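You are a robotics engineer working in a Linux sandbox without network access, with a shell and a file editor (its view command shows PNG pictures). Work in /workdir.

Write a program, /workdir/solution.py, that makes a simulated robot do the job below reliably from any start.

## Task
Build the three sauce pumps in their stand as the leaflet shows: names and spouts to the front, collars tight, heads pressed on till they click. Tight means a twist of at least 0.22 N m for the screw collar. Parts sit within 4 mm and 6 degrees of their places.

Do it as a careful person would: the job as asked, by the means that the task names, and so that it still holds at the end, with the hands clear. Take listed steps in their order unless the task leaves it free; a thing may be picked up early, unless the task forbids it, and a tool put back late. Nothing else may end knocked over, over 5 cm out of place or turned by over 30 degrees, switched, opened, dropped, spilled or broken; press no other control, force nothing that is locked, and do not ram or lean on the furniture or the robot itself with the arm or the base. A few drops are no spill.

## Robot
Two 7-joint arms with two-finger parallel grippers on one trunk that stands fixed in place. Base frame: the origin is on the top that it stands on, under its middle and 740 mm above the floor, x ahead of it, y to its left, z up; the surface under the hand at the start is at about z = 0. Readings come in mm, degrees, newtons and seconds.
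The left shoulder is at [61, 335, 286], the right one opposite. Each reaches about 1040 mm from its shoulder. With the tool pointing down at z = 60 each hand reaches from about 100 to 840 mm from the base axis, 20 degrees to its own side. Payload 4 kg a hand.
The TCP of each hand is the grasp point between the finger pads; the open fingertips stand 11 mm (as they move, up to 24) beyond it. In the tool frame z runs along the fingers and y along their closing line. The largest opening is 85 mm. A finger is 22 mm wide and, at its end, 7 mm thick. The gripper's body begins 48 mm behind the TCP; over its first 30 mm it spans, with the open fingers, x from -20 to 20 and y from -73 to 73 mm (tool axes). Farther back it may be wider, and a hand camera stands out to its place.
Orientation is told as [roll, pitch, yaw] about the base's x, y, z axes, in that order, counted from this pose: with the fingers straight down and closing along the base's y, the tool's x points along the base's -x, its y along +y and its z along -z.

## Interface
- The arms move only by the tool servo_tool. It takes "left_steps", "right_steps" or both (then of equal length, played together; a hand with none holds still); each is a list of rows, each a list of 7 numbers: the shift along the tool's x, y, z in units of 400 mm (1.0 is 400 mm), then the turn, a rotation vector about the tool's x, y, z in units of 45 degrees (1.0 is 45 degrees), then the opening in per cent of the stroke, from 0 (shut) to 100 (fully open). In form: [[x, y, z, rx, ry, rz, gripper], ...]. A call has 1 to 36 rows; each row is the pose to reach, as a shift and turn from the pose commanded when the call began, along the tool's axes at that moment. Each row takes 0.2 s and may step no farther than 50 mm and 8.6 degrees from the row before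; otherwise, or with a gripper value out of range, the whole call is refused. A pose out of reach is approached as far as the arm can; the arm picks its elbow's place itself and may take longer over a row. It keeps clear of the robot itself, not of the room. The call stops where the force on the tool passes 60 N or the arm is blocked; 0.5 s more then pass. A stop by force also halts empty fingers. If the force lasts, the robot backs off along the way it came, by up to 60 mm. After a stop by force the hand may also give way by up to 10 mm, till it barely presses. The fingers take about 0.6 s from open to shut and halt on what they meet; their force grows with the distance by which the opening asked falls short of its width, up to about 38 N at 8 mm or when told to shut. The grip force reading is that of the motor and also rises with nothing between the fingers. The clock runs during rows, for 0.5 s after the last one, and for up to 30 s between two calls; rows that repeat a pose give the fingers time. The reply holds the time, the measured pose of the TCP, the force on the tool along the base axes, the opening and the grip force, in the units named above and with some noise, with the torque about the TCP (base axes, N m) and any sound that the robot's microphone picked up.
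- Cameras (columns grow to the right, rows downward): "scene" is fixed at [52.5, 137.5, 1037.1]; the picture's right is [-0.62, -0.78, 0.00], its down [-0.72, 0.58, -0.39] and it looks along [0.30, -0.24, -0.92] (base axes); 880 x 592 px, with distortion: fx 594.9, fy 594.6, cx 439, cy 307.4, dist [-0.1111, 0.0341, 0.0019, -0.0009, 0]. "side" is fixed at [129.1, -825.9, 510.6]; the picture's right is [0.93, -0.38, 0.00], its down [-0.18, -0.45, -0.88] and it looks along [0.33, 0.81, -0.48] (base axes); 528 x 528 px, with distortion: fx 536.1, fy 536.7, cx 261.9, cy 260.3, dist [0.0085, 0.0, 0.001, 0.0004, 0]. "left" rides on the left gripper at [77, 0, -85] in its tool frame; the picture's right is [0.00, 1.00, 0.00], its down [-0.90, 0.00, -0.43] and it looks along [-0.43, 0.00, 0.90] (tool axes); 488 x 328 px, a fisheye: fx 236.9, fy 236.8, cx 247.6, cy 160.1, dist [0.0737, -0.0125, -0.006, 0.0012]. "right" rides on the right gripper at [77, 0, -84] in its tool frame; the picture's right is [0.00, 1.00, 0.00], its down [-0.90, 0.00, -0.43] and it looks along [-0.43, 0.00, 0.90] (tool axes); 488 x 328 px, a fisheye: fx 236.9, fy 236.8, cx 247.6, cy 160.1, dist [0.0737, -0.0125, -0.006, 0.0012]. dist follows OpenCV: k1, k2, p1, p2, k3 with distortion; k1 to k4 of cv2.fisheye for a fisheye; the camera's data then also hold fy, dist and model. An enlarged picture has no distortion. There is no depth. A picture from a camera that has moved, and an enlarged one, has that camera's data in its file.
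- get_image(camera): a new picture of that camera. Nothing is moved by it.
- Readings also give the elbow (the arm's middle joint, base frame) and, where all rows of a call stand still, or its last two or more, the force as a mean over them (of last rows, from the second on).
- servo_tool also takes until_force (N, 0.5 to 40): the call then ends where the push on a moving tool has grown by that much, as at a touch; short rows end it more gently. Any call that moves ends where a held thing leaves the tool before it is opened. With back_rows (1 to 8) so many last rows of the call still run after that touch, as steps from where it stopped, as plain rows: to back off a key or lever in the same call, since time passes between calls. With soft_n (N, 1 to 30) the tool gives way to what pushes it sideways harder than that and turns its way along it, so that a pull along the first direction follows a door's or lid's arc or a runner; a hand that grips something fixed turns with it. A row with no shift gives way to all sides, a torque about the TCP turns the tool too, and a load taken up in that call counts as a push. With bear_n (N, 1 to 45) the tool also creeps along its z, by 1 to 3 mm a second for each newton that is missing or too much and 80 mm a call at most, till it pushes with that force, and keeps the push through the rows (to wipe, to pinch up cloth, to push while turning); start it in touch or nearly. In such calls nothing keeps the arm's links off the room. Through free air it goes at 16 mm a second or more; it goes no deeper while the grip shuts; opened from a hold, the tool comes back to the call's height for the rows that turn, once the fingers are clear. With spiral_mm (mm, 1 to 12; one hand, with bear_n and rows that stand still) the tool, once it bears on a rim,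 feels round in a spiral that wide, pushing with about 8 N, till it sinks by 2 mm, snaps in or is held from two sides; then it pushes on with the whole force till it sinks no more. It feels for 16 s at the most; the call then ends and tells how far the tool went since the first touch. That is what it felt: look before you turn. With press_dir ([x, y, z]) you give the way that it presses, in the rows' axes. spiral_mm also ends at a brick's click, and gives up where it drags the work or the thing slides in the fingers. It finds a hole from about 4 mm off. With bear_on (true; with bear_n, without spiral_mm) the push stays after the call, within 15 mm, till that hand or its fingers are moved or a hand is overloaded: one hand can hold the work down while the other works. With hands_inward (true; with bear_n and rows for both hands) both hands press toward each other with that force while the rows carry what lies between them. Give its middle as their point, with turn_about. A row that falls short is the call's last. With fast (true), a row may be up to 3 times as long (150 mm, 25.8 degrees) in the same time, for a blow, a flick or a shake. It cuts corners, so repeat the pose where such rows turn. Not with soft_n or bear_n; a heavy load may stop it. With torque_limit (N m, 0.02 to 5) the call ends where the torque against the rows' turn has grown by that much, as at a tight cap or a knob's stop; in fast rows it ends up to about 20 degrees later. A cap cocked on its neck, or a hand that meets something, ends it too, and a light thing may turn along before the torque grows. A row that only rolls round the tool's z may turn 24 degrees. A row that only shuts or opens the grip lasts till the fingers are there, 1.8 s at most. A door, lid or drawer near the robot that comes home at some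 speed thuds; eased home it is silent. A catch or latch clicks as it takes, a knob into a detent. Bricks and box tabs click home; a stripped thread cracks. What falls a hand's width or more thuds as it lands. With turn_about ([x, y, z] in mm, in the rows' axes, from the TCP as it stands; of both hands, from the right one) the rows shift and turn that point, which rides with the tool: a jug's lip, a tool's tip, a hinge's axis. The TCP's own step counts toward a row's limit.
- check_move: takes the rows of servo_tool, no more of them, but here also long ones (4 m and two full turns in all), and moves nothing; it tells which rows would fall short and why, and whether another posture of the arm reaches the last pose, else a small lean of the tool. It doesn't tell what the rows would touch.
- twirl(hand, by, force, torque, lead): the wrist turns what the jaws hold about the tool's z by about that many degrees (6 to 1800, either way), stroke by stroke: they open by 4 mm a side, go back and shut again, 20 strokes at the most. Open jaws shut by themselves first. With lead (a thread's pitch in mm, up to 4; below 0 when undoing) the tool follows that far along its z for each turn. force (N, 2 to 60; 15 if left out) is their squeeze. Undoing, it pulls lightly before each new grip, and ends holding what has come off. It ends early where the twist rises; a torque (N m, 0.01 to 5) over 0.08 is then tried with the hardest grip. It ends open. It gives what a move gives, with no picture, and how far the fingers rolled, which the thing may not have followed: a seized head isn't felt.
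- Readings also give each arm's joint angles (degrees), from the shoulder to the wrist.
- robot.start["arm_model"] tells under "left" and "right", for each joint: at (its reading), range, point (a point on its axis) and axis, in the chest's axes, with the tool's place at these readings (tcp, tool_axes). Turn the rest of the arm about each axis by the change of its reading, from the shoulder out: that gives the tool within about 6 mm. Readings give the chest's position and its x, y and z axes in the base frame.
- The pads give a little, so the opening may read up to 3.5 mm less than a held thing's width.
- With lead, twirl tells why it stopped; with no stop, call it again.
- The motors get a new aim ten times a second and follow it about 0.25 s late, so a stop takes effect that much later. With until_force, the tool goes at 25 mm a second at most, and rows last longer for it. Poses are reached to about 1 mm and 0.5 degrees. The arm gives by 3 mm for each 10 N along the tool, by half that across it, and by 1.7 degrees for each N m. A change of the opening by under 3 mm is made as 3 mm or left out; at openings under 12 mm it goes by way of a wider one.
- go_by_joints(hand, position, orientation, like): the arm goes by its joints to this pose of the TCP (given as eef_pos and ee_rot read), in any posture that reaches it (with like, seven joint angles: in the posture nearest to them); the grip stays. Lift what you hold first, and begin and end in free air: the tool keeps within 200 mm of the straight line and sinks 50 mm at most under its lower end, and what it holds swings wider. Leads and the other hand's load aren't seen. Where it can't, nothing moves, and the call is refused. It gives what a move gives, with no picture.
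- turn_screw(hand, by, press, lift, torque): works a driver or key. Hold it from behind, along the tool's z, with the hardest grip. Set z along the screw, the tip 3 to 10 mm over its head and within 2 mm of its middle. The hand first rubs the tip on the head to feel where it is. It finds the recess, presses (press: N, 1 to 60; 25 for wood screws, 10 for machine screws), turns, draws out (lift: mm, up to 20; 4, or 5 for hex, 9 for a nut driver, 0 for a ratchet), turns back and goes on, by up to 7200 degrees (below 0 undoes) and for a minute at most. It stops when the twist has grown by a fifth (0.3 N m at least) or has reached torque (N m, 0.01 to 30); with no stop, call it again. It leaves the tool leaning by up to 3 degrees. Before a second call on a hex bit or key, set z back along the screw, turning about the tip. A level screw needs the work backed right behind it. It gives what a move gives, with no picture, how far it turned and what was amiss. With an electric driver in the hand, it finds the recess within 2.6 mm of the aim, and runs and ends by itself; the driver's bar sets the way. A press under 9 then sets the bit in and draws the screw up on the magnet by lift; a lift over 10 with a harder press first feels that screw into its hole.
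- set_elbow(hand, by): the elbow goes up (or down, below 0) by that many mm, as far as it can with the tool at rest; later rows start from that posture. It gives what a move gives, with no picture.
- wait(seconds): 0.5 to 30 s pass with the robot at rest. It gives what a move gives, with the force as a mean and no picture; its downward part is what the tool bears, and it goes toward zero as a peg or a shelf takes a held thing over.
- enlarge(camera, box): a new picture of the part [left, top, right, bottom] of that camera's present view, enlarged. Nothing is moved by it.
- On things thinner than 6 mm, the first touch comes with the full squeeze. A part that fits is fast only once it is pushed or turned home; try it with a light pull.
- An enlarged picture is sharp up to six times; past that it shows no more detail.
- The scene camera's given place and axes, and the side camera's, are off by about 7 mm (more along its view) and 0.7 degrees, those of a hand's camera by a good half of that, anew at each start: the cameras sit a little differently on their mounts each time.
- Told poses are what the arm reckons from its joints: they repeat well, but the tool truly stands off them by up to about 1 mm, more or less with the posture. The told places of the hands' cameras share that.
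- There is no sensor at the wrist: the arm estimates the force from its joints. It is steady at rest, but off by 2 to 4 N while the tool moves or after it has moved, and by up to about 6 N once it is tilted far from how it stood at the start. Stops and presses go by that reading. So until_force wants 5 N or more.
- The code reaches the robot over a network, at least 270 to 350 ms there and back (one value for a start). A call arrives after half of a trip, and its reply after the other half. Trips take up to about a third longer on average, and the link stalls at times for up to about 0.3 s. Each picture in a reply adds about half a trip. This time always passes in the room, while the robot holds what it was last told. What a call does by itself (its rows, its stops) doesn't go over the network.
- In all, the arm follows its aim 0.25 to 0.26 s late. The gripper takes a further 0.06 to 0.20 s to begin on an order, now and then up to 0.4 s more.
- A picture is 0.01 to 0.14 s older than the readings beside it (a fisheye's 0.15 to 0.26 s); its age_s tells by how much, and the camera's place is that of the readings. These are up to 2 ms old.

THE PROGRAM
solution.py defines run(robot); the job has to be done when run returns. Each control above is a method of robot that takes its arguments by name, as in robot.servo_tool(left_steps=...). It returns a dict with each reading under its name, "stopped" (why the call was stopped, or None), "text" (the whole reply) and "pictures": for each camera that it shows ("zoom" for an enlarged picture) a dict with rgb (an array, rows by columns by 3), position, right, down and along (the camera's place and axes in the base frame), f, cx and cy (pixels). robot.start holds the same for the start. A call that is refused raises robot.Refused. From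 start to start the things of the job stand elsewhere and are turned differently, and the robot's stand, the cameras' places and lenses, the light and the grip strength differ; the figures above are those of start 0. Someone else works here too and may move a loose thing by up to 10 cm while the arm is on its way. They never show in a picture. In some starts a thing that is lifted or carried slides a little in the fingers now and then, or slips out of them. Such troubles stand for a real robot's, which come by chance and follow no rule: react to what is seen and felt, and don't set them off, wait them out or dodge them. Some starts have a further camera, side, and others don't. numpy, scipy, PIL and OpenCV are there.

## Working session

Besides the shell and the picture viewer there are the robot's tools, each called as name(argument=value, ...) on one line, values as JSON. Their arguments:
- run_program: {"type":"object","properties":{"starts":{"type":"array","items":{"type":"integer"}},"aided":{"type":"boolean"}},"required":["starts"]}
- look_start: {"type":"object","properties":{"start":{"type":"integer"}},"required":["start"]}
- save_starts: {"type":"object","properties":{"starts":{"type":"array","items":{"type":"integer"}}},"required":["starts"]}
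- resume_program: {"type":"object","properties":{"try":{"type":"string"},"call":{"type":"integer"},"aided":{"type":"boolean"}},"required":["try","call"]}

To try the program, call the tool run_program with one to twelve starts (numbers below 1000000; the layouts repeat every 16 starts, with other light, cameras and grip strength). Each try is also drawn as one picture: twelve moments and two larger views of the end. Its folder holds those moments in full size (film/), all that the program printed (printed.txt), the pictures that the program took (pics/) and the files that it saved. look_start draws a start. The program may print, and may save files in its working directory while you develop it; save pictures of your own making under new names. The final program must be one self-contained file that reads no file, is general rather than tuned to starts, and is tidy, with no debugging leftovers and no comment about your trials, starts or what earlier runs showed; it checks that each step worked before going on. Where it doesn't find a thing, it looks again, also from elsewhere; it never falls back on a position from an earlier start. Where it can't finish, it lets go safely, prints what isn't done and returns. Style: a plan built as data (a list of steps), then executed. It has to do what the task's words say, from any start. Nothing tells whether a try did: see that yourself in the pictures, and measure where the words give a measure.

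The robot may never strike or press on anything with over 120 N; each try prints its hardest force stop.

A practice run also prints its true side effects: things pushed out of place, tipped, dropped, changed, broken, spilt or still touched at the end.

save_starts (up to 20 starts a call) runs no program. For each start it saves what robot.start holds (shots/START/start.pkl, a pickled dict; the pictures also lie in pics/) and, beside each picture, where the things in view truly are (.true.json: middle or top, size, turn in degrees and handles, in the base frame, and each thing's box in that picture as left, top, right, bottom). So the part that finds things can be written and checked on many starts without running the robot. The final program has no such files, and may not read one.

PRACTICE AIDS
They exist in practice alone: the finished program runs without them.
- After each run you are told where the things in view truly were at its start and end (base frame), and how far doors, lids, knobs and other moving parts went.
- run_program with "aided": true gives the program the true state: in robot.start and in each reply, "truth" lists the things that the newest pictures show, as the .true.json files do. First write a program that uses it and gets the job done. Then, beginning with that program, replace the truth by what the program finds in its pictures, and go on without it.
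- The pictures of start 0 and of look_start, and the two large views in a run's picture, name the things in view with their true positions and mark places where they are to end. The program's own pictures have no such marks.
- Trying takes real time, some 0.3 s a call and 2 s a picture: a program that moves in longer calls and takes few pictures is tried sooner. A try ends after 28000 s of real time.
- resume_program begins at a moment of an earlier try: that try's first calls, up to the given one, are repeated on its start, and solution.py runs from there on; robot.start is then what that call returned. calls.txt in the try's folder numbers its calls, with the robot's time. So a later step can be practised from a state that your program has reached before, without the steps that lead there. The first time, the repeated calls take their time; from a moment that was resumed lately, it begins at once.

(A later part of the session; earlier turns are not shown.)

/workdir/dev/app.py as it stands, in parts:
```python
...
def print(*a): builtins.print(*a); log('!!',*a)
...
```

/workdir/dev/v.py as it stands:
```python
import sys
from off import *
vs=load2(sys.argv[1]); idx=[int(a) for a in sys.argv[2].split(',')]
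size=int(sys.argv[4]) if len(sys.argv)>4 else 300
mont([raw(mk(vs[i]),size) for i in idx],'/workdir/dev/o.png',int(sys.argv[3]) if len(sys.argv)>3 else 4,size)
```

run_program(starts=[108,109,110,111,112,113,114,115])

```text
start 108: the program ran to its end; ended at 1598 s after 698 calls; force stops 0; side effects: none; picture: runs/025_start108/film.png
truly, at the start (base frame, mm): pump stand middle [404.0, -123.0, 13.0], turned -91.0 degrees; steak crock middle [471.0, 214.0, 39.0], turned -117.0 degrees; pump barrel middle [204.0, -170.0, 45.0], turned -77.0 degrees; pump plunger middle [386.0, -391.0, 30.0], turned -84.0 degrees; chili crock middle [178.0, -36.0, 39.0], turned -11.0 degrees; pump barrel middle [544.0, -511.0, 45.0], turned -72.0 degrees; pump plunger middle [451.0, -384.0, 30.0], turned -84.0 degrees; mustard crock middle [590.0, 202.0, 39.0], turned 23.0 degrees; pump barrel middle [214.0, -427.0, 45.0], turned -156.0 degrees; pump plunger middle [517.0, -376.0, 30.0], turned -84.0 degrees; drip pan middle [288.0, -106.0, 9.0], turned -92.0 degrees; screw collar middle [413.0, 102.0, 9.0], turned 113.0 degrees; pump head middle [236.0, -285.0, 11.0], turned -114.0 degrees; screw collar middle [236.0, 80.0, 9.0], turned -93.0 degrees; pump head middle [380.0, -294.0, 11.0], turned -92.0 degrees; screw collar middle [320.0, 127.0, 9.0], turned 56.0 degrees
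truly, at the end (base frame, mm): pump stand middle [404.0, -123.0, 13.0], turned -91.0 degrees; steak crock middle [432.0, -35.0, 47.0], turned -91.0 degrees; pump barrel middle [432.0, -35.0, 63.0], turned -109.0 degrees; pump plunger middle [430.0, -123.0, 113.0], turned 29.0 degrees; chili crock middle [430.0, -123.0, 47.0], turned -90.0 degrees; pump barrel middle [431.0, -211.0, 63.0], turned -163.0 degrees; pump plunger middle [432.0, -35.0, 113.0], turned 44.0 degrees; mustard crock middle [430.0, -211.0, 47.0], turned -90.0 degrees; pump barrel middle [430.0, -123.0, 63.0], turned -156.0 degrees; pump plunger middle [431.0, -210.0, 114.0], turned 14.0 degrees; drip pan middle [365.0, -123.0, 15.0], turned -91.0 degrees; screw collar middle [432.0, -35.0, 84.0], turned -37.0 degrees; pump head middle [406.0, -210.0, 141.0], turned -91.0 degrees; screw collar middle [430.0, -123.0, 84.0], turned 150.0 degrees; pump head middle [408.0, -34.0, 141.0], turned -91.0 degrees; screw collar middle [430.0, -211.0, 84.0], turned -75.0 degrees
steak head: it is not where it was
drip pan: it slipped from the fingers
drip pan: it slipped from the fingers
All three pumps are built.

start 109: the program ran to its end; ended at 1342 s after 600 calls; force stops 0; side effects: none; picture: runs/025_start109/film.png
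truly, at the start (base frame, mm): pump stand middle [432.0, -211.0, 13.0], turned -92.0 degrees; steak crock middle [227.0, 171.0, 39.0], turned -98.0 degrees; pump barrel middle [241.0, -504.0, 45.0], turned 144.0 degrees; pump plunger middle [353.0, -455.0, 30.0], turned -102.0 degrees; chili crock middle [180.0, 45.0, 39.0], turned -127.0 degrees; pump barrel middle [555.0, -499.0, 45.0], turned -99.0 degrees; pump plunger middle [418.0, -469.0, 30.0], turned -102.0 degrees; mustard crock middle [550.0, 92.0, 39.0], turned 6.0 degrees; pump barrel middle [640.0, -524.0, 45.0], turned -11.0 degrees; pump plunger middle [482.0, -483.0, 30.0], turned -102.0 degrees; drip pan middle [187.0, -185.0, 9.0], turned -67.0 degrees; screw collar middle [447.0, 1.0, 9.0], turned -66.0 degrees; pump head middle [226.0, -352.0, 11.0], turned -101.0 degrees; screw collar middle [351.0, -15.0, 9.0], turned 164.0 degrees; pump head middle [403.0, -395.0, 11.0], turned -104.0 degrees; screw collar middle [403.0, 116.0, 9.0], turned -125.0 degrees
truly, at the end (base frame, mm): pump stand middle [432.0, -211.0, 13.0], turned -92.0 degrees; steak crock middle [461.0, -125.0, 47.0], turned -92.0 degrees; pump barrel middle [458.0, -212.0, 63.0], turned 123.0 degrees; pump plunger middle [461.0, -124.0, 113.0], turned -138.0 degrees; chili crock middle [458.0, -212.0, 47.0], turned -92.0 degrees; pump barrel middle [461.0, -125.0, 63.0], turned -134.0 degrees; pump plunger middle [458.0, -212.0, 113.0], turned -47.0 degrees; mustard crock middle [454.0, -300.0, 47.0], turned -92.0 degrees; pump barrel middle [454.0, -300.0, 63.0], turned 120.0 degrees; pump plunger middle [454.0, -300.0, 113.0], turned 177.0 degrees; drip pan middle [392.0, -210.0, 15.0], turned -92.0 degrees; screw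 collar middle [458.0, -212.0, 84.0], turned 176.0 degrees; pump head middle [430.0, -299.0, 141.0], turned -93.0 degrees; screw collar middle [461.0, -125.0, 84.0], turned 2.0 degrees; pump head middle [438.0, -123.0, 141.0], turned -91.0 degrees; screw collar middle [454.0, -300.0, 84.0], turned 115.0 degrees
All three pumps are built.

start 110: the program ran to its end; ended at 1642 s after 705 calls; force stops 0; side effects: none; picture: runs/025_start110/film.png
truly, at the start (base frame, mm): pump stand middle [394.0, -519.0, 13.0], turned -94.0 degrees; steak crock middle [604.0, -147.0, 39.0], turned 10.0 degrees; pump barrel middle [237.0, -868.0, 45.0], turned -32.0 degrees; pump plunger middle [385.0, -776.0, 30.0], turned -87.0 degrees; chili crock middle [234.0, -172.0, 39.0], turned -105.0 degrees; pump barrel middle [302.0, -817.0, 45.0], turned 92.0 degrees; pump plunger middle [451.0, -773.0, 30.0], turned -87.0 degrees; mustard crock middle [473.0, -263.0, 39.0], turned -56.0 degrees; pump barrel middle [213.0, -733.0, 45.0], turned 129.0 degrees; pump plunger middle [517.0, -769.0, 30.0], turned -87.0 degrees; drip pan middle [190.0, -526.0, 9.0], turned -119.0 degrees; screw collar middle [387.0, -225.0, 9.0], turned -94.0 degrees; pump head middle [307.0, -706.0, 11.0], turned -103.0 degrees; screw collar middle [297.0, -320.0, 9.0], turned -63.0 degrees; pump head middle [409.0, -695.0, 11.0], turned -88.0 degrees; screw collar middle [222.0, -309.0, 9.0], turned -104.0 degrees
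truly, at the end (base frame, mm): pump stand middle [394.0, -519.0, 13.0], turned -94.0 degrees; steak crock middle [425.0, -433.0, 47.0], turned -93.0 degrees; pump barrel middle [414.0, -610.0, 63.0], turned 29.0 degrees; pump plunger middle [425.0, -432.0, 113.0], turned -18.0 degrees; chili crock middle [420.0, -521.0, 47.0], turned -92.0 degrees; pump barrel middle [420.0, -521.0, 63.0], turned 96.0 degrees; pump plunger middle [420.0, -521.0, 113.0], turned -34.0 degrees; mustard crock middle [414.0, -609.0, 47.0], turned -93.0 degrees; pump barrel middle [425.0, -432.0, 63.0], turned 112.0 degrees; pump plunger middle [414.0, -609.0, 113.0], turned -169.0 degrees; drip pan middle [354.0, -516.0, 15.0], turned -94.0 degrees; screw collar middle [414.0, -609.0, 84.0], turned 44.0 degrees; pump head middle [396.0, -519.0, 141.0], turned -94.0 degrees; screw collar middle [425.0, -433.0, 84.0], turned 90.0 degrees; pump head middle [402.0, -431.0, 141.0], turned -94.0 degrees; screw collar middle [420.0, -521.0, 84.0], turned -44.0 degrees
mustard barrel: it slipped from the fingers
chili head: it is not where it was
All three pumps are built.

start 111: the program ran to its end; ended at 1692 s after 698 calls; force stops 0; side effects: none; picture: runs/025_start111/film.png
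truly, at the start (base frame, mm): pump stand middle [435.0, 35.0, 13.0], turned -97.0 degrees; steak crock middle [507.0, 300.0, 39.0], turned 38.0 degrees; pump barrel middle [284.0, -265.0, 45.0], turned -28.0 degrees; pump plunger middle [375.0, -266.0, 30.0], turned -98.0 degrees; chili crock middle [218.0, 97.0, 39.0], turned 72.0 degrees; pump barrel middle [595.0, -302.0, 45.0], turned -130.0 degrees; pump plunger middle [440.0, -275.0, 30.0], turned -98.0 degrees; mustard crock middle [206.0, 317.0, 39.0], turned -151.0 degrees; pump barrel middle [438.0, -404.0, 45.0], turned 160.0 degrees; pump plunger middle [506.0, -284.0, 30.0], turned -98.0 degrees; drip pan middle [202.0, -90.0, 9.0], turned -174.0 degrees; screw collar middle [410.0, 231.0, 9.0], turned -66.0 degrees; pump head middle [228.0, -157.0, 11.0], turned -87.0 degrees; screw collar middle [246.0, 193.0, 9.0], turned -75.0 degrees; pump head middle [388.0, -198.0, 11.0], turned -109.0 degrees; screw collar middle [331.0, 273.0, 9.0], turned -57.0 degrees
truly, at the end (base frame, mm): pump stand middle [435.0, 35.0, 13.0], turned -97.0 degrees; steak crock middle [471.0, 120.0, 47.0], turned -97.0 degrees; pump barrel middle [470.0, 120.0, 63.0], turned -64.0 degrees; pump plunger middle [471.0, 120.0, 113.0], turned -7.0 degrees; chili crock middle [462.0, 33.0, 47.0], turned -97.0 degrees; pump barrel middle [462.0, 33.0, 63.0], turned 145.0 degrees; pump plunger middle [462.0, 34.0, 113.0], turned 38.0 degrees; mustard crock middle [450.0, -55.0, 47.0], turned -97.0 degrees; pump barrel middle [450.0, -54.0, 63.0], turned 108.0 degrees; pump plunger middle [450.0, -54.0, 113.0], turned -127.0 degrees; drip pan middle [395.0, 41.0, 15.0], turned 83.0 degrees; screw collar middle [471.0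, 120.0, 84.0], turned 58.0 degrees; pump head middle [426.0, -51.0, 141.0], turned -96.0 degrees; screw collar middle [462.0, 33.0, 84.0], turned -48.0 degrees; pump head middle [447.0, 123.0, 141.0], turned -97.0 degrees; screw collar middle [450.0, -55.0, 84.0], turned -29.0 degrees
steak crock: it is not where it was
steak crock: it slipped from the fingers
steak collar: it is not where it was
All three pumps are built.

start 112: the program ran to its end; ended at 1371 s after 597 calls; force stops 0; side effects: none; picture: runs/025_start112/film.png
truly, at the start (base frame, mm): pump stand middle [452.0, -25.0, 13.0], turned -90.0 degrees; steak crock middle [512.0, 288.0, 39.0], turned 87.0 degrees; pump barrel middle [637.0, -300.0, 45.0], turned 135.0 degrees; pump plunger middle [263.0, -255.0, 30.0], turned -103.0 degrees; chili crock middle [494.0, 170.0, 39.0], turned 82.0 degrees; pump barrel middle [214.0, -397.0, 45.0], turned -54.0 degrees; pump plunger middle [327.0, -270.0, 30.0], turned -103.0 degrees; mustard crock middle [424.0, 379.0, 39.0], turned -153.0 degrees; pump barrel middle [554.0, -322.0, 45.0], turned -178.0 degrees; pump plunger middle [391.0, -286.0, 30.0], turned -103.0 degrees; drip pan middle [180.0, -39.0, 9.0], turned -121.0 degrees; screw collar middle [394.0, 187.0, 9.0], turned 70.0 degrees; pump head middle [325.0, -140.0, 11.0], turned -86.0 degrees; screw collar middle [255.0, 160.0, 9.0], turned -68.0 degrees; pump head middle [401.0, -202.0, 11.0], turned -88.0 degrees; screw collar middle [308.0, 319.0, 9.0], turned -147.0 degrees
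truly, at the end (base frame, mm): pump stand middle [452.0, -25.0, 13.0], turned -90.0 degrees; steak crock middle [479.0, 63.0, 47.0], turned -90.0 degrees; pump barrel middle [478.0, -24.0, 63.0], turned 50.0 degrees; pump plunger middle [477.0, -113.0, 113.0], turned -45.0 degrees; chili crock middle [478.0, -25.0, 47.0], turned -90.0 degrees; pump barrel middle [478.0, -113.0, 63.0], turned 22.0 degrees; pump plunger middle [478.0, -24.0, 113.0], turned -45.0 degrees; mustard crock middle [477.0, -113.0, 47.0], turned -90.0 degrees; pump barrel middle [479.0, 63.0, 63.0], turned 136.0 degrees; pump plunger middle [480.0, 63.0, 113.0], turned 31.0 degrees; drip pan middle [412.0, -25.0, 15.0], turned 90.0 degrees; screw collar middle [479.0, 63.0, 84.0], turned -167.0 degrees; pump head middle [456.0, 64.0, 141.0], turned -91.0 degrees; screw collar middle [478.0, -25.0, 84.0], turned 147.0 degrees; pump head middle [454.0, -23.0, 141.0], turned -90.0 degrees; screw collar middle [477.0, -113.0, 84.0], turned 157.0 degrees
All three pumps are built.

start 113: the program ran to its end; ended at 1558 s after 669 calls; force stops 0; side effects: none; picture: runs/025_start113/film.png
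truly, at the start (base frame, mm): pump stand middle [414.0, -355.0, 13.0], turned 90.0 degrees; steak crock middle [472.0, -163.0, 39.0], turned -30.0 degrees; pump barrel middle [201.0, -782.0, 45.0], turned 117.0 degrees; pump plunger middle [359.0, -695.0, 30.0], turned -90.0 degrees; chili crock middle [615.0, -105.0, 39.0], turned -2.0 degrees; pump barrel middle [560.0, -684.0, 45.0], turned -79.0 degrees; pump plunger middle [425.0, -695.0, 30.0], turned -90.0 degrees; mustard crock middle [480.0, -37.0, 39.0], turned 7.0 degrees; pump barrel middle [244.0, -626.0, 45.0], turned -131.0 degrees; pump plunger middle [491.0, -694.0, 30.0], turned -90.0 degrees; drip pan middle [145.0, -463.0, 9.0], turned -155.0 degrees; screw collar middle [384.0, -125.0, 9.0], turned -73.0 degrees; pump head middle [320.0, -555.0, 11.0], turned 164.0 degrees; screw collar middle [304.0, -247.0, 9.0], turned 88.0 degrees; pump head middle [399.0, -574.0, 11.0], turned -108.0 degrees; screw collar middle [228.0, -148.0, 9.0], turned -53.0 degrees
truly, at the end (base frame, mm): pump stand middle [414.0, -355.0, 13.0], turned 90.0 degrees; steak crock middle [388.0, -443.0, 47.0], turned 91.0 degrees; pump barrel middle [389.0, -266.0, 63.0], turned 70.0 degrees; pump plunger middle [387.0, -354.0, 113.0], turned 0.0 degrees; chili crock middle [387.0, -354.0, 47.0], turned 91.0 degrees; pump barrel middle [387.0, -355.0, 63.0], turned -167.0 degrees; pump plunger middle [388.0, -443.0, 113.0], turned -15.0 degrees; mustard crock middle [389.0, -266.0, 47.0], turned 90.0 degrees; pump barrel middle [388.0, -443.0, 63.0], turned 35.0 degrees; pump plunger middle [389.0, -266.0, 113.0], turned -169.0 degrees; drip pan middle [453.0, -353.0, 15.0], turned 90.0 degrees; screw collar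 middle [387.0, -354.0, 84.0], turned -10.0 degrees; pump head middle [411.0, -354.0, 141.0], turned 91.0 degrees; screw collar middle [388.0, -443.0, 84.0], turned 168.0 degrees; pump head middle [413.0, -443.0, 141.0], turned 90.0 degrees; screw collar middle [389.0, -266.0, 84.0], turned -141.0 degrees
steak head: the fingers did not close on it
steak head: the fingers did not close on it
steak head: the fingers did not close on it
steak head: it is not where it was
mustard head: it is not where it was
All three pumps are built.

start 114: the program ran to its end; ended at 1427 s after 637 calls; force stops 0; side effects: none; picture: runs/025_start114/film.png
truly, at the start (base frame, mm): pump stand middle [454.0, -32.0, 13.0], turned -88.0 degrees; steak crock middle [382.0, 345.0, 39.0], turned 70.0 degrees; pump barrel middle [229.0, -153.0, 45.0], turned 167.0 degrees; pump plunger middle [367.0, -275.0, 30.0], turned -83.0 degrees; chili crock middle [313.0, 79.0, 39.0], turned -63.0 degrees; pump barrel middle [607.0, -299.0, 45.0], turned 168.0 degrees; pump plunger middle [433.0, -267.0, 30.0], turned -83.0 degrees; mustard crock middle [427.0, 177.0, 39.0], turned 149.0 degrees; pump barrel middle [604.0, -370.0, 45.0], turned -39.0 degrees; pump plunger middle [498.0, -258.0, 30.0], turned -83.0 degrees; drip pan middle [151.0, 41.0, 9.0], turned 94.0 degrees; screw collar middle [461.0, 267.0, 9.0], turned 96.0 degrees; pump head middle [311.0, -136.0, 11.0], turned -106.0 degrees; screw collar middle [323.0, 209.0, 9.0], turned 33.0 degrees; pump head middle [388.0, -203.0, 11.0], turned -97.0 degrees; screw collar middle [240.0, 249.0, 9.0], turned -84.0 degrees
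truly, at the end (base frame, mm): pump stand middle [454.0, -32.0, 13.0], turned -88.0 degrees; steak crock middle [476.0, 57.0, 47.0], turned -88.0 degrees; pump barrel middle [476.0, 57.0, 63.0], turned 107.0 degrees; pump plunger middle [483.0, -119.0, 113.0], turned 32.0 degrees; chili crock middle [480.0, -30.0, 47.0], turned -88.0 degrees; pump barrel middle [480.0, -30.0, 63.0], turned 80.0 degrees; pump plunger middle [480.0, -30.0, 113.0], turned -103.0 degrees; mustard crock middle [483.0, -119.0, 47.0], turned -87.0 degrees; pump barrel middle [483.0, -119.0, 63.0], turned -127.0 degrees; pump plunger middle [476.0, 57.0, 113.0], turned 1.0 degrees; drip pan middle [415.0, -34.0, 15.0], turned -88.0 degrees; screw collar middle [480.0, -30.0, 84.0], turned -153.0 degrees; pump head middle [452.0, 57.0, 141.0], turned -89.0 degrees; screw collar middle [476.0, 57.0, 84.0], turned 69.0 degrees; pump head middle [456.0, -30.0, 141.0], turned -89.0 degrees; screw collar middle [483.0, -119.0, 84.0], turned 162.0 degrees
All three pumps are built.

start 115: the program ran to its end; ended at 1494 s after 656 calls; force stops 0; side effects: none; picture: runs/025_start115/film.png
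truly, at the start (base frame, mm): pump stand middle [399.0, -124.0, 13.0], turned -90.0 degrees; steak crock middle [192.0, 3.0, 39.0], turned -95.0 degrees; pump barrel middle [252.0, -459.0, 45.0], turned 115.0 degrees; pump plunger middle [390.0, -359.0, 30.0], turned -89.0 degrees; chili crock middle [544.0, 230.0, 39.0], turned -72.0 degrees; pump barrel middle [563.0, -434.0, 45.0], turned -23.0 degrees; pump plunger middle [456.0, -358.0, 30.0], turned -89.0 degrees; mustard crock middle [173.0, 101.0, 39.0], turned -131.0 degrees; pump barrel middle [208.0, -384.0, 45.0], turned 9.0 degrees; pump plunger middle [522.0, -357.0, 30.0], turned -89.0 degrees; drip pan middle [151.0, -205.0, 9.0], turned 20.0 degrees; screw collar middle [434.0, 81.0, 9.0], turned -110.0 degrees; pump head middle [237.0, -304.0, 11.0], turned -106.0 degrees; screw collar middle [274.0, 4.0, 9.0], turned -74.0 degrees; pump head middle [388.0, -291.0, 11.0], turned -91.0 degrees; screw collar middle [422.0, 236.0, 9.0], turned -143.0 degrees
truly, at the end (base frame, mm): pump stand middle [399.0, -124.0, 13.0], turned -90.0 degrees; steak crock middle [424.0, -36.0, 47.0], turned -89.0 degrees; pump barrel middle [426.0, -212.0, 63.0], turned 129.0 degrees; pump plunger middle [424.0, -37.0, 113.0], turned 44.0 degrees; chili crock middle [425.0, -123.0, 47.0], turned -89.0 degrees; pump barrel middle [426.0, -124.0, 63.0], turned -115.0 degrees; pump plunger middle [426.0, -124.0, 113.0], turned -30.0 degrees; mustard crock middle [427.0, -212.0, 47.0], turned -89.0 degrees; pump barrel middle [424.0, -37.0, 63.0], turned -38.0 degrees; pump plunger middle [426.0, -212.0, 113.0], turned 14.0 degrees; drip pan middle [362.0, -123.0, 15.0], turned -90.0 degrees; screw collar middle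 [425.0, -123.0, 84.0], turned -164.0 degrees; pump head middle [402.0, -212.0, 141.0], turned -90.0 degrees; screw collar middle [424.0, -36.0, 84.0], turned -130.0 degrees; pump head middle [400.0, -36.0, 141.0], turned -91.0 degrees; screw collar middle [427.0, -212.0, 84.0], turned 103.0 degrees
steak crock: it is not where it was
steak crock: its name can't be made out where it stood
All three pumps are built.
```

```bash
cd /workdir && ls runs | grep '^025' && for s in 108 110 111 113 115; do echo "--- $s"; grep -n "setback\|seek \|true_up servo" runs/025_start$s/log.txt | cut -c1-140 | head -20; done; grep -h "misfit" runs/025_start*/log.txt | python3 -c "
import sys,re,numpy as np
a=np.array([[float(x) for x in re.findall(r'-?\d+\.\d*',l)] for l in sys.stdin]); print(len(a), np.abs(a).max(0), np.percentile(np.abs(a),95,axis=0))"
```

```text
025_start108
025_start109
025_start110
025_start111
025_start112
025_start113
025_start114
025_start115
--- 108
666:  setback it is not where it was
685:  seek head [ 334.5 -312.9    0. ] yaw -179.8 lean 0.0 sc 0.68
854:  setback it slipped from the fingers
874:  seek pan [ 259.  -144.3    0. ] yaw 173.7 lean 0.0 sc 0.59
889:  setback it slipped from the fingers
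909:  seek pan [ 263.9 -108.6    0. ] yaw 174.2 lean 0.0 sc 0.75
--- 110
106:  setback the right arm finds no clear way
334:  setback it slipped from the fingers
353:  seek barrel [ 272.2 -762.     4.6] yaw -129.3 lean 78.7 sc 0.65
730:   #528 r check/true_up servo 3  t 1247 [ 426.3 -432.5  187.7] [  0.6   2.9 175.7] F [1.5 0.7 2.3] w 38.3 q [-22  16  -8 112   3  49   8
736:   #533 r check/true_up servo 1  t 1253 [ 425.1 -431.5  158.1] [  1.1   2.8 175.6] F [-0.2 -1.   1.7] w 25.9 q [-21  19  -8 115   4  44 
737:   #534 r check/true_up servo 1  t 1254 [ 427.1 -432.5  158. ] [ -0.3   0.1 176. ] F [ 1.5 -0.9  0.8] w 25.9 q [-22  21  -8 111   4  48 
738:   #535 r check/true_up servo 1  t 1255 [ 427.  -432.5  158. ] [ -0.3   0.1 176. ] F [ 1.7 -0.9  0.1] w 38.1 q [-22  21  -8 112   4  48 
750:  setback it is not where it was
769:  seek head [ 327.1 -714.8   16.6] yaw 111.9 lean 176.5 sc 0.41
812:  seek head [ 207.2 -744.     0. ] yaw -30.5 lean 0.0 sc 0.66
--- 111
108:  setback it is not where it was
127:  seek steak [452.9 274.1   0. ] yaw 35.7 lean 0.0 sc 0.67
163:  setback it slipped from the fingers
181:  seek steak [444.5 257.6   0. ] yaw 7.5 lean 0.0 sc 0.63
447:  setback it is not where it was
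469:  seek collar [388.2 222.5   0.9] yaw 174.2 lean 1.5 sc 0.79
--- 113
649:  setback the fingers did not close on it
664:  setback the fingers did not close on it
683:  setback the fingers did not close on it
690:  setback it is not where it was
708:  seek head [ 430.4 -569.8   -0.2] yaw -166.7 lean 0.6 sc 0.64
797:  setback it is not where it was
814:  seek head [ 409.1 -661.4    0. ] yaw 46.3 lean 0.0 sc 0.64
858:   #611 r check/true_up servo 6  t 1451 [ 395.3 -265.9  189. ] [   3.2   -8.5 -176.5] F [-0.9  0.   1.4] w 38.4 q [  4  20 -12 108   6  
863:   #615 r check/true_up servo 1  t 1457 [ 394.7 -265.5  157.5] [   3.6   -8.3 -176.2] F [0.1 0.  0.8] w 25.9 q [  4  22 -11 110   7  56 
864:   #616 r check/true_up servo 2  t 1458 [ 390.  -267.3  159. ] [  0.   -0.2 180. ] F [1.7 0.1 0. ] w 25.9 q [  1  16 -11 119   4  45 -15
865:   #617 r check/true_up servo 1  t 1459 [ 390.2 -267.3  159.3] [  0.   -0.2 180. ] F [2.1 0.2 0.1] w 37.9 q [  1  16 -11 119   4  45 -15
--- 115
108:  setback it is not where it was
123:  seek steak [121.9  30.9   0. ] yaw 85.1 lean 0.0 sc 0.58
155:  setback its name can't be made out where it stood
219:  setback the left arm finds no clear way
128 [3.3 1.8 1.9] [1.63  1.365 1.265]
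```

View /workdir/runs/025_start113/film.png

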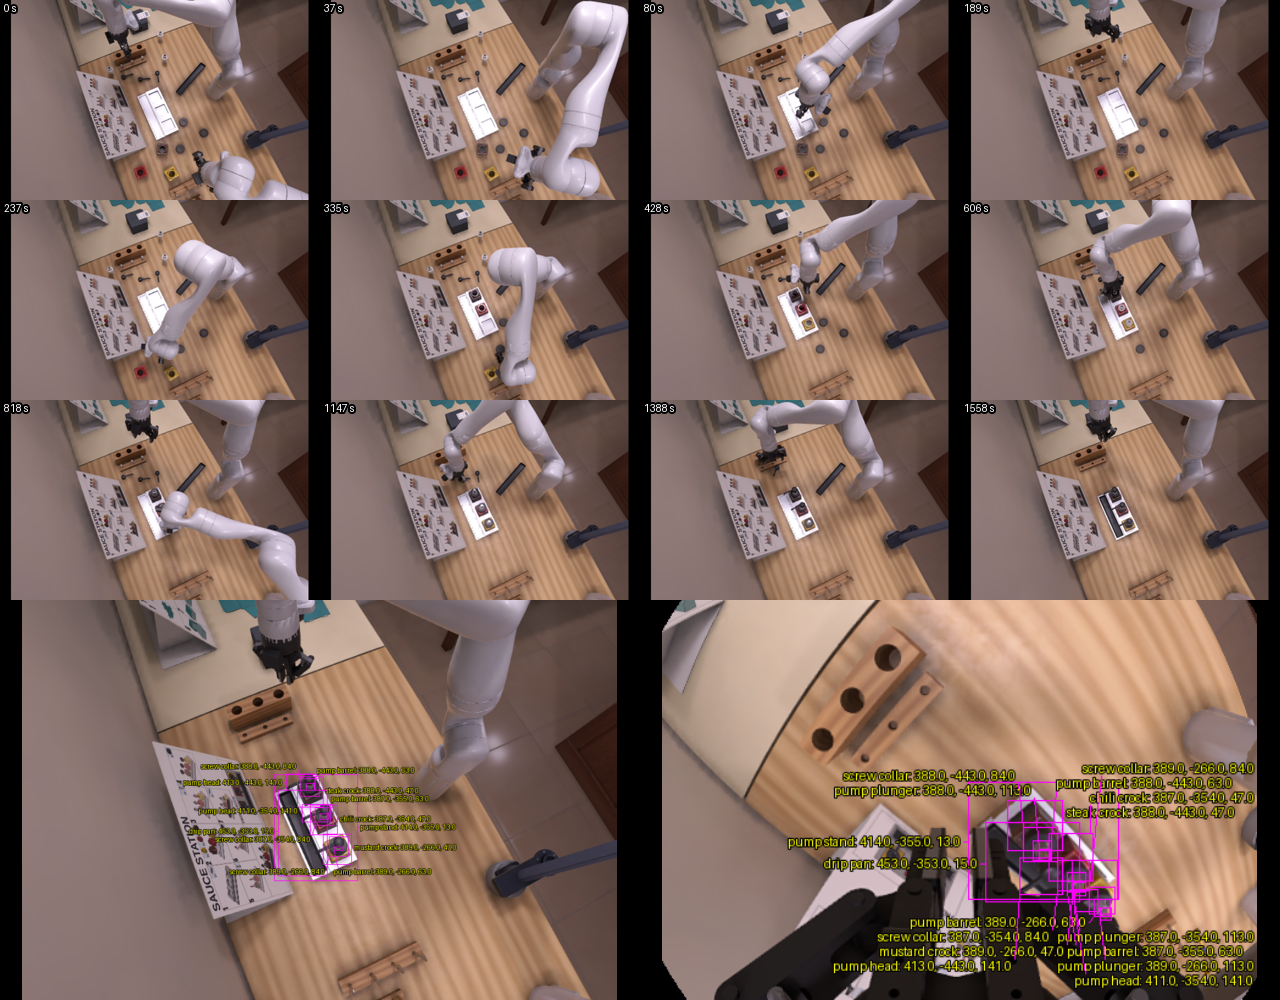

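```bash
cd /workdir && grep "^kit head\|^kit stand" runs/025_start113/log.txt; sed -n 630,712p runs/025_start113/log.txt | grep -v "^         " | sed 's/ q \[.*\]//' | cut -c1-150
```

```text
kit stand [ 414.4 -354.9    0. ] yaw -0.0 lean 0.0 sc 0.74
kit head [ 423.2 -582.2    0. ] yaw 161.7 lean 0.0 sc 0.63
kit head [ 508.8 -637.3    0. ] yaw 176.1 lean 0.0 sc 0.59
kit head [ 313.8 -578.5    0. ] yaw 73.9 lean 0.0 sc 0.57
   #450 picture 124 f 1418
   #451 r check/peek servo 3  t 1109 [ 331.6 -282.8  197.6] [  -0.1    0.4 -164.9] F [-1.5  0.2 -0.7] w 42.4 
   #452 picture 125 f 1291
  refit check 2 True plunger [ 390.2 -266.7   89.6] yaw 15.1 lean 0.0 sc 0.78
  misfit [1.1 1.6 0. ]
==== STEP steak head real 1853
  way right cost 23 lean 0 turn -150
   #453 r pick/peek servo 26  t 1119 [ 455.5 -520.6  129.6] [ 0.3  0.2 40.9] F [-0.4  0.2 -0.1] w 42.4 
   #454 r pick/peek servo 5  t 1121 [ 481.3 -570.3   86.5] [ 0.1  0.4 11.7] F [-0.1 -0.6  0.6] w 42.4 
   #455 picture 126 f 778
  refit pick 1 True head [ 422.6 -581.6    0. ] yaw 162.1 lean 0.0 sc 0.71
   #456 r pick servo 3  t 1123 [ 423.3 -581.7   71.8] [-0.1 -0.3 12.4] F [ 0.2 -0.7  0.3] w 42.4 
   #457 picture 127 f 916
  refit pick 2 True head [ 422.9 -581.7    0. ] yaw 162.1 lean 0.0 sc 0.65
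   #458 r pick/align servo 4 {'until_force': 8} t 1127 [ 422.3 -582.    52.5] [ 0.2  0.2 12.1] F [-1.2  0.2  3. ] w 42.4 
   #459 r pick/align servo 1 {'until_force': 8} t 1128 [ 423.  -581.4   48.8] [-0.1 -0.2 12.2] F [-0.4 -0.2  1.5] w 42.4 
   #460 r pick/lower servo 8 {'until_force': 7} t 1130 [ 422.5 -581.6   38.1] [-0.2  0.1 11.9] F [0.3 0.  3.3] w 42.4 stopped in row 7 (right hand): t
  -> 11.091228745043104
   #461 r pick servo 2  t 1131 [ 422.8 -581.6   87.4] [-0.2  0.  12. ] F [ 0.8  0.3 -0.3] w 42.4 
  setback the fingers did not close on it
!! steak head: the fingers did not close on it
  way right cost 25 lean 0 turn 30
   #462 r pick/peek servo 20  t 1137 [ 371.6 -591.7   87.3] [  0.1  -0.3 168.5] F [0.4 0.  1.6] w 42.4 
   #463 r pick/peek servo 3  t 1138 [ 364.7 -593.5   87.5] [  -0.1    0.1 -167.6] F [1.1 0.5 1.7] w 42.4 
   #464 picture 128 f 953
  refit pick 1 True head [ 422.6 -582.3    0. ] yaw 161.9 lean 0.0 sc 0.67
   #465 r pick servo 3  t 1141 [ 422.4 -583.1   71.4] [   0.    -0.4 -168.4] F [0.  1.8 1.5] w 42.4 
   #466 picture 129 f 1096
  refit pick 2 True head [ 422.4 -582.2    0. ] yaw 161.9 lean 0.0 sc 0.63
   #467 r pick/align servo 4 {'until_force': 8} t 1144 [ 422.6 -582.    52.7] [   0.     0.2 -168.3] F [-0.3  1.9  3. ] w 42.4 
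   #468 r pick/align servo 1 {'until_force': 8} t 1145 [ 422.4 -582.4   48.8] [   0.     0.2 -167.8] F [0.4 0.9 1.7] w 42.4 
   #469 r pick/lower servo 8 {'until_force': 7} t 1147 [ 422.  -583.6   38.1] [   0.3   -0.2 -168. ] F [-1.2  0.3  3.7] w 42.4 stopped in row 7 (right
  -> 11.091228745043104
   #470 r pick servo 2  t 1148 [ 422.3 -583.    87.7] [   0.4    0.  -168. ] F [-0.9 -0.7 -0.5] w 45.1 
  setback the fingers did not close on it
!! steak head: the fingers did not close on it
  way right cost 41 lean 45 turn -150
   #471 r pick/peek servo 21  t 1154 [ 417.3 -583.6   88.4] [-16.9 -36.   39.4] F [0.1 2.6 0.9] w 45.1 
   #472 r pick/peek servo 4  t 1156 [ 417.1 -582.6  100. ] [  0.8 -44.9  11.1] F [-0.1  0.8  2. ] w 45.1 
   #473 r pick/peek set_e  {'by': 300} t 1159 [ 417.4 -582.6  100.1] [  0.7 -44.9  11.2] F [0.7 1.2 0.7] w 45.1 
   #474 picture 130 f 810
  refit pick 1 True head [ 422.7 -581.5    0. ] yaw 162.1 lean 0.0 sc 0.59
   #475 r pick servo 2  t 1161 [ 405.3 -585.8   72.9] [ -0.1 -44.9  12.4] F [0.7 1.4 0.8] w 45.1 
   #476 picture 131 f 947
  refit pick 2 True head [ 422.5 -581.3    0. ] yaw 162.3 lean 0.0 sc 0.58
   #477 r pick/align servo 5 {'until_force': 8} t 1164 [ 404.8 -585.5   53. ] [ -0.1 -44.9  12.5] F [1.3 2.1 1.8] w 45.1 
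   #478 r pick/align servo 1 {'until_force': 8} t 1165 [ 405.5 -584.5   49.3] [ -0.1 -44.9  12. ] F [1.  1.6 1.6] w 45.1 
   #479 r pick/align servo 1 {'until_force': 8} t 1166 [ 405.  -585.5   48.4] [  0.5 -45.2  12. ] F [1.1 2.2 1.2] w 45.1 
   #480 r pick/lower servo 7 {'until_force': 7} t 1168 [ 405.2 -584.6   26.9] [ -0.4 -45.   12.7] F [2.  3.3 0.6] w 45.1 
  -> -0.8549395553887038
   #481 r pick servo 1  t 1170 [ 404.5 -586.4   35.1] [ -1.2 -46.   13.3] F [-4.7  3.9 19. ] w 8.4 
   #482 r pick servo 1  t 1172 [ 404.  -587.    36.1] [ -1.2 -46.   13.3] F [1.6 2.8 0.4] w 44.4 
   #483 r pick servo 2  t 1173 [ 405.8 -585.4   77.1] [ -0.4 -45.2  12.7] F [-0.2  0.8 -0.6] w 44.4 
  setback the fingers did not close on it
!! steak head: the fingers did not close on it
  way right cost 49 lean 0 turn -150
   #484 r pick/peek servo 7  t 1177 [ 482.2 -568.9   86.8] [-0.2  0.2 12. ] F [ 0.6 -1.3 -1.4] w 44.4 
   #485 r pick/peek set_e  {'by': 300} t 1179 [ 481.8 -569.    86.5] [-0.1  0.1 12. ] F [ 1.3 -0.6 -0.3] w 44.4 
   #486 picture 132 f 771
  refit pick 1 False head [ 422.5 -581.3    0. ] yaw 162.3 lean 0.0 sc 0.58
  setback it is not where it was
!! steak head: it is not where it was
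   #487 r seek/overview servo 5  t 1182 [ 422.1 -581.6  230.2] [ 0.2 -0.2 15.3] F [-0.8  0.7  2.2] w 85.2 
   #488 picture 133 f 321
   #489 picture 134 f 331
   #490 r seek/overview servo 10  t 1186 [ 423.1 -581.4  230.2] [ 0.3  0.  95.7] F [-1.2  0.7  0.7] w 85.2 
   #491 picture 135 f 321
   #492 picture 136 f 331
   #493 r seek/overview servo 18  t 1191 [ 422.6 -581.6  230. ] [   0.3    0.1 -125.1] F [-0.4  0.5  1.4] w 85.2 
   #494 picture 137 f 321
   #495 picture 138 f 331
   #496 r seek/inspect servo 23  t 1228 [ 376.1 -586.2  109.3] [-0.1  0.1 77.5] F [ 0.7  0.3 -0.7] w 85.2 
   #497 r seek/inspect servo 8  t 1230 [ 357.1 -587.   109.9] [ 0.  -0.1 14.3] F [0.7 1.3 1.5] w 85.2 
   #498 r seek/inspect set_e  {'by': 300} t 1232 [ 357.6 -587.6  109.6] [ 0.  0. 14.] F [1.1 1.1 1.4] w 85.2 
   #499 picture 139 f 1234
   #500 r seek/inspect servo 11  t 1235 [ 405.5 -621.6  109.3] [ 0.1  0.1 94.7] F [-0.8  1.5  0.4] w 85.2 
   #501 picture 140 f 1115
  refit inspect 2 True head [ 430.4 -569.8   -0.2] yaw -166.7 lean 0.6 sc 0.64
  seek head [ 430.4 -569.8   -0.2] yaw -166.7 lean 0.6 sc 0.64
  way right cost 32 lean 24 turn -150
   #502 r pick/peek servo 9  t 1241 [ 448.9 -552.8  103.3] [ -0.3 -23.2  43. ] F [ 0.5 -1.3  1.8] w 44.4 
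   #503 picture 141 f 752
  refit pick 1 True head [ 429.9 -570.    -0.2] yaw -166.7 lean 0.6 sc 0.61
```

```bash
cd /workdir/dev && python v.py 025_start113 126,127,129,131,132,139 3 400
```

```text
(no output)
```

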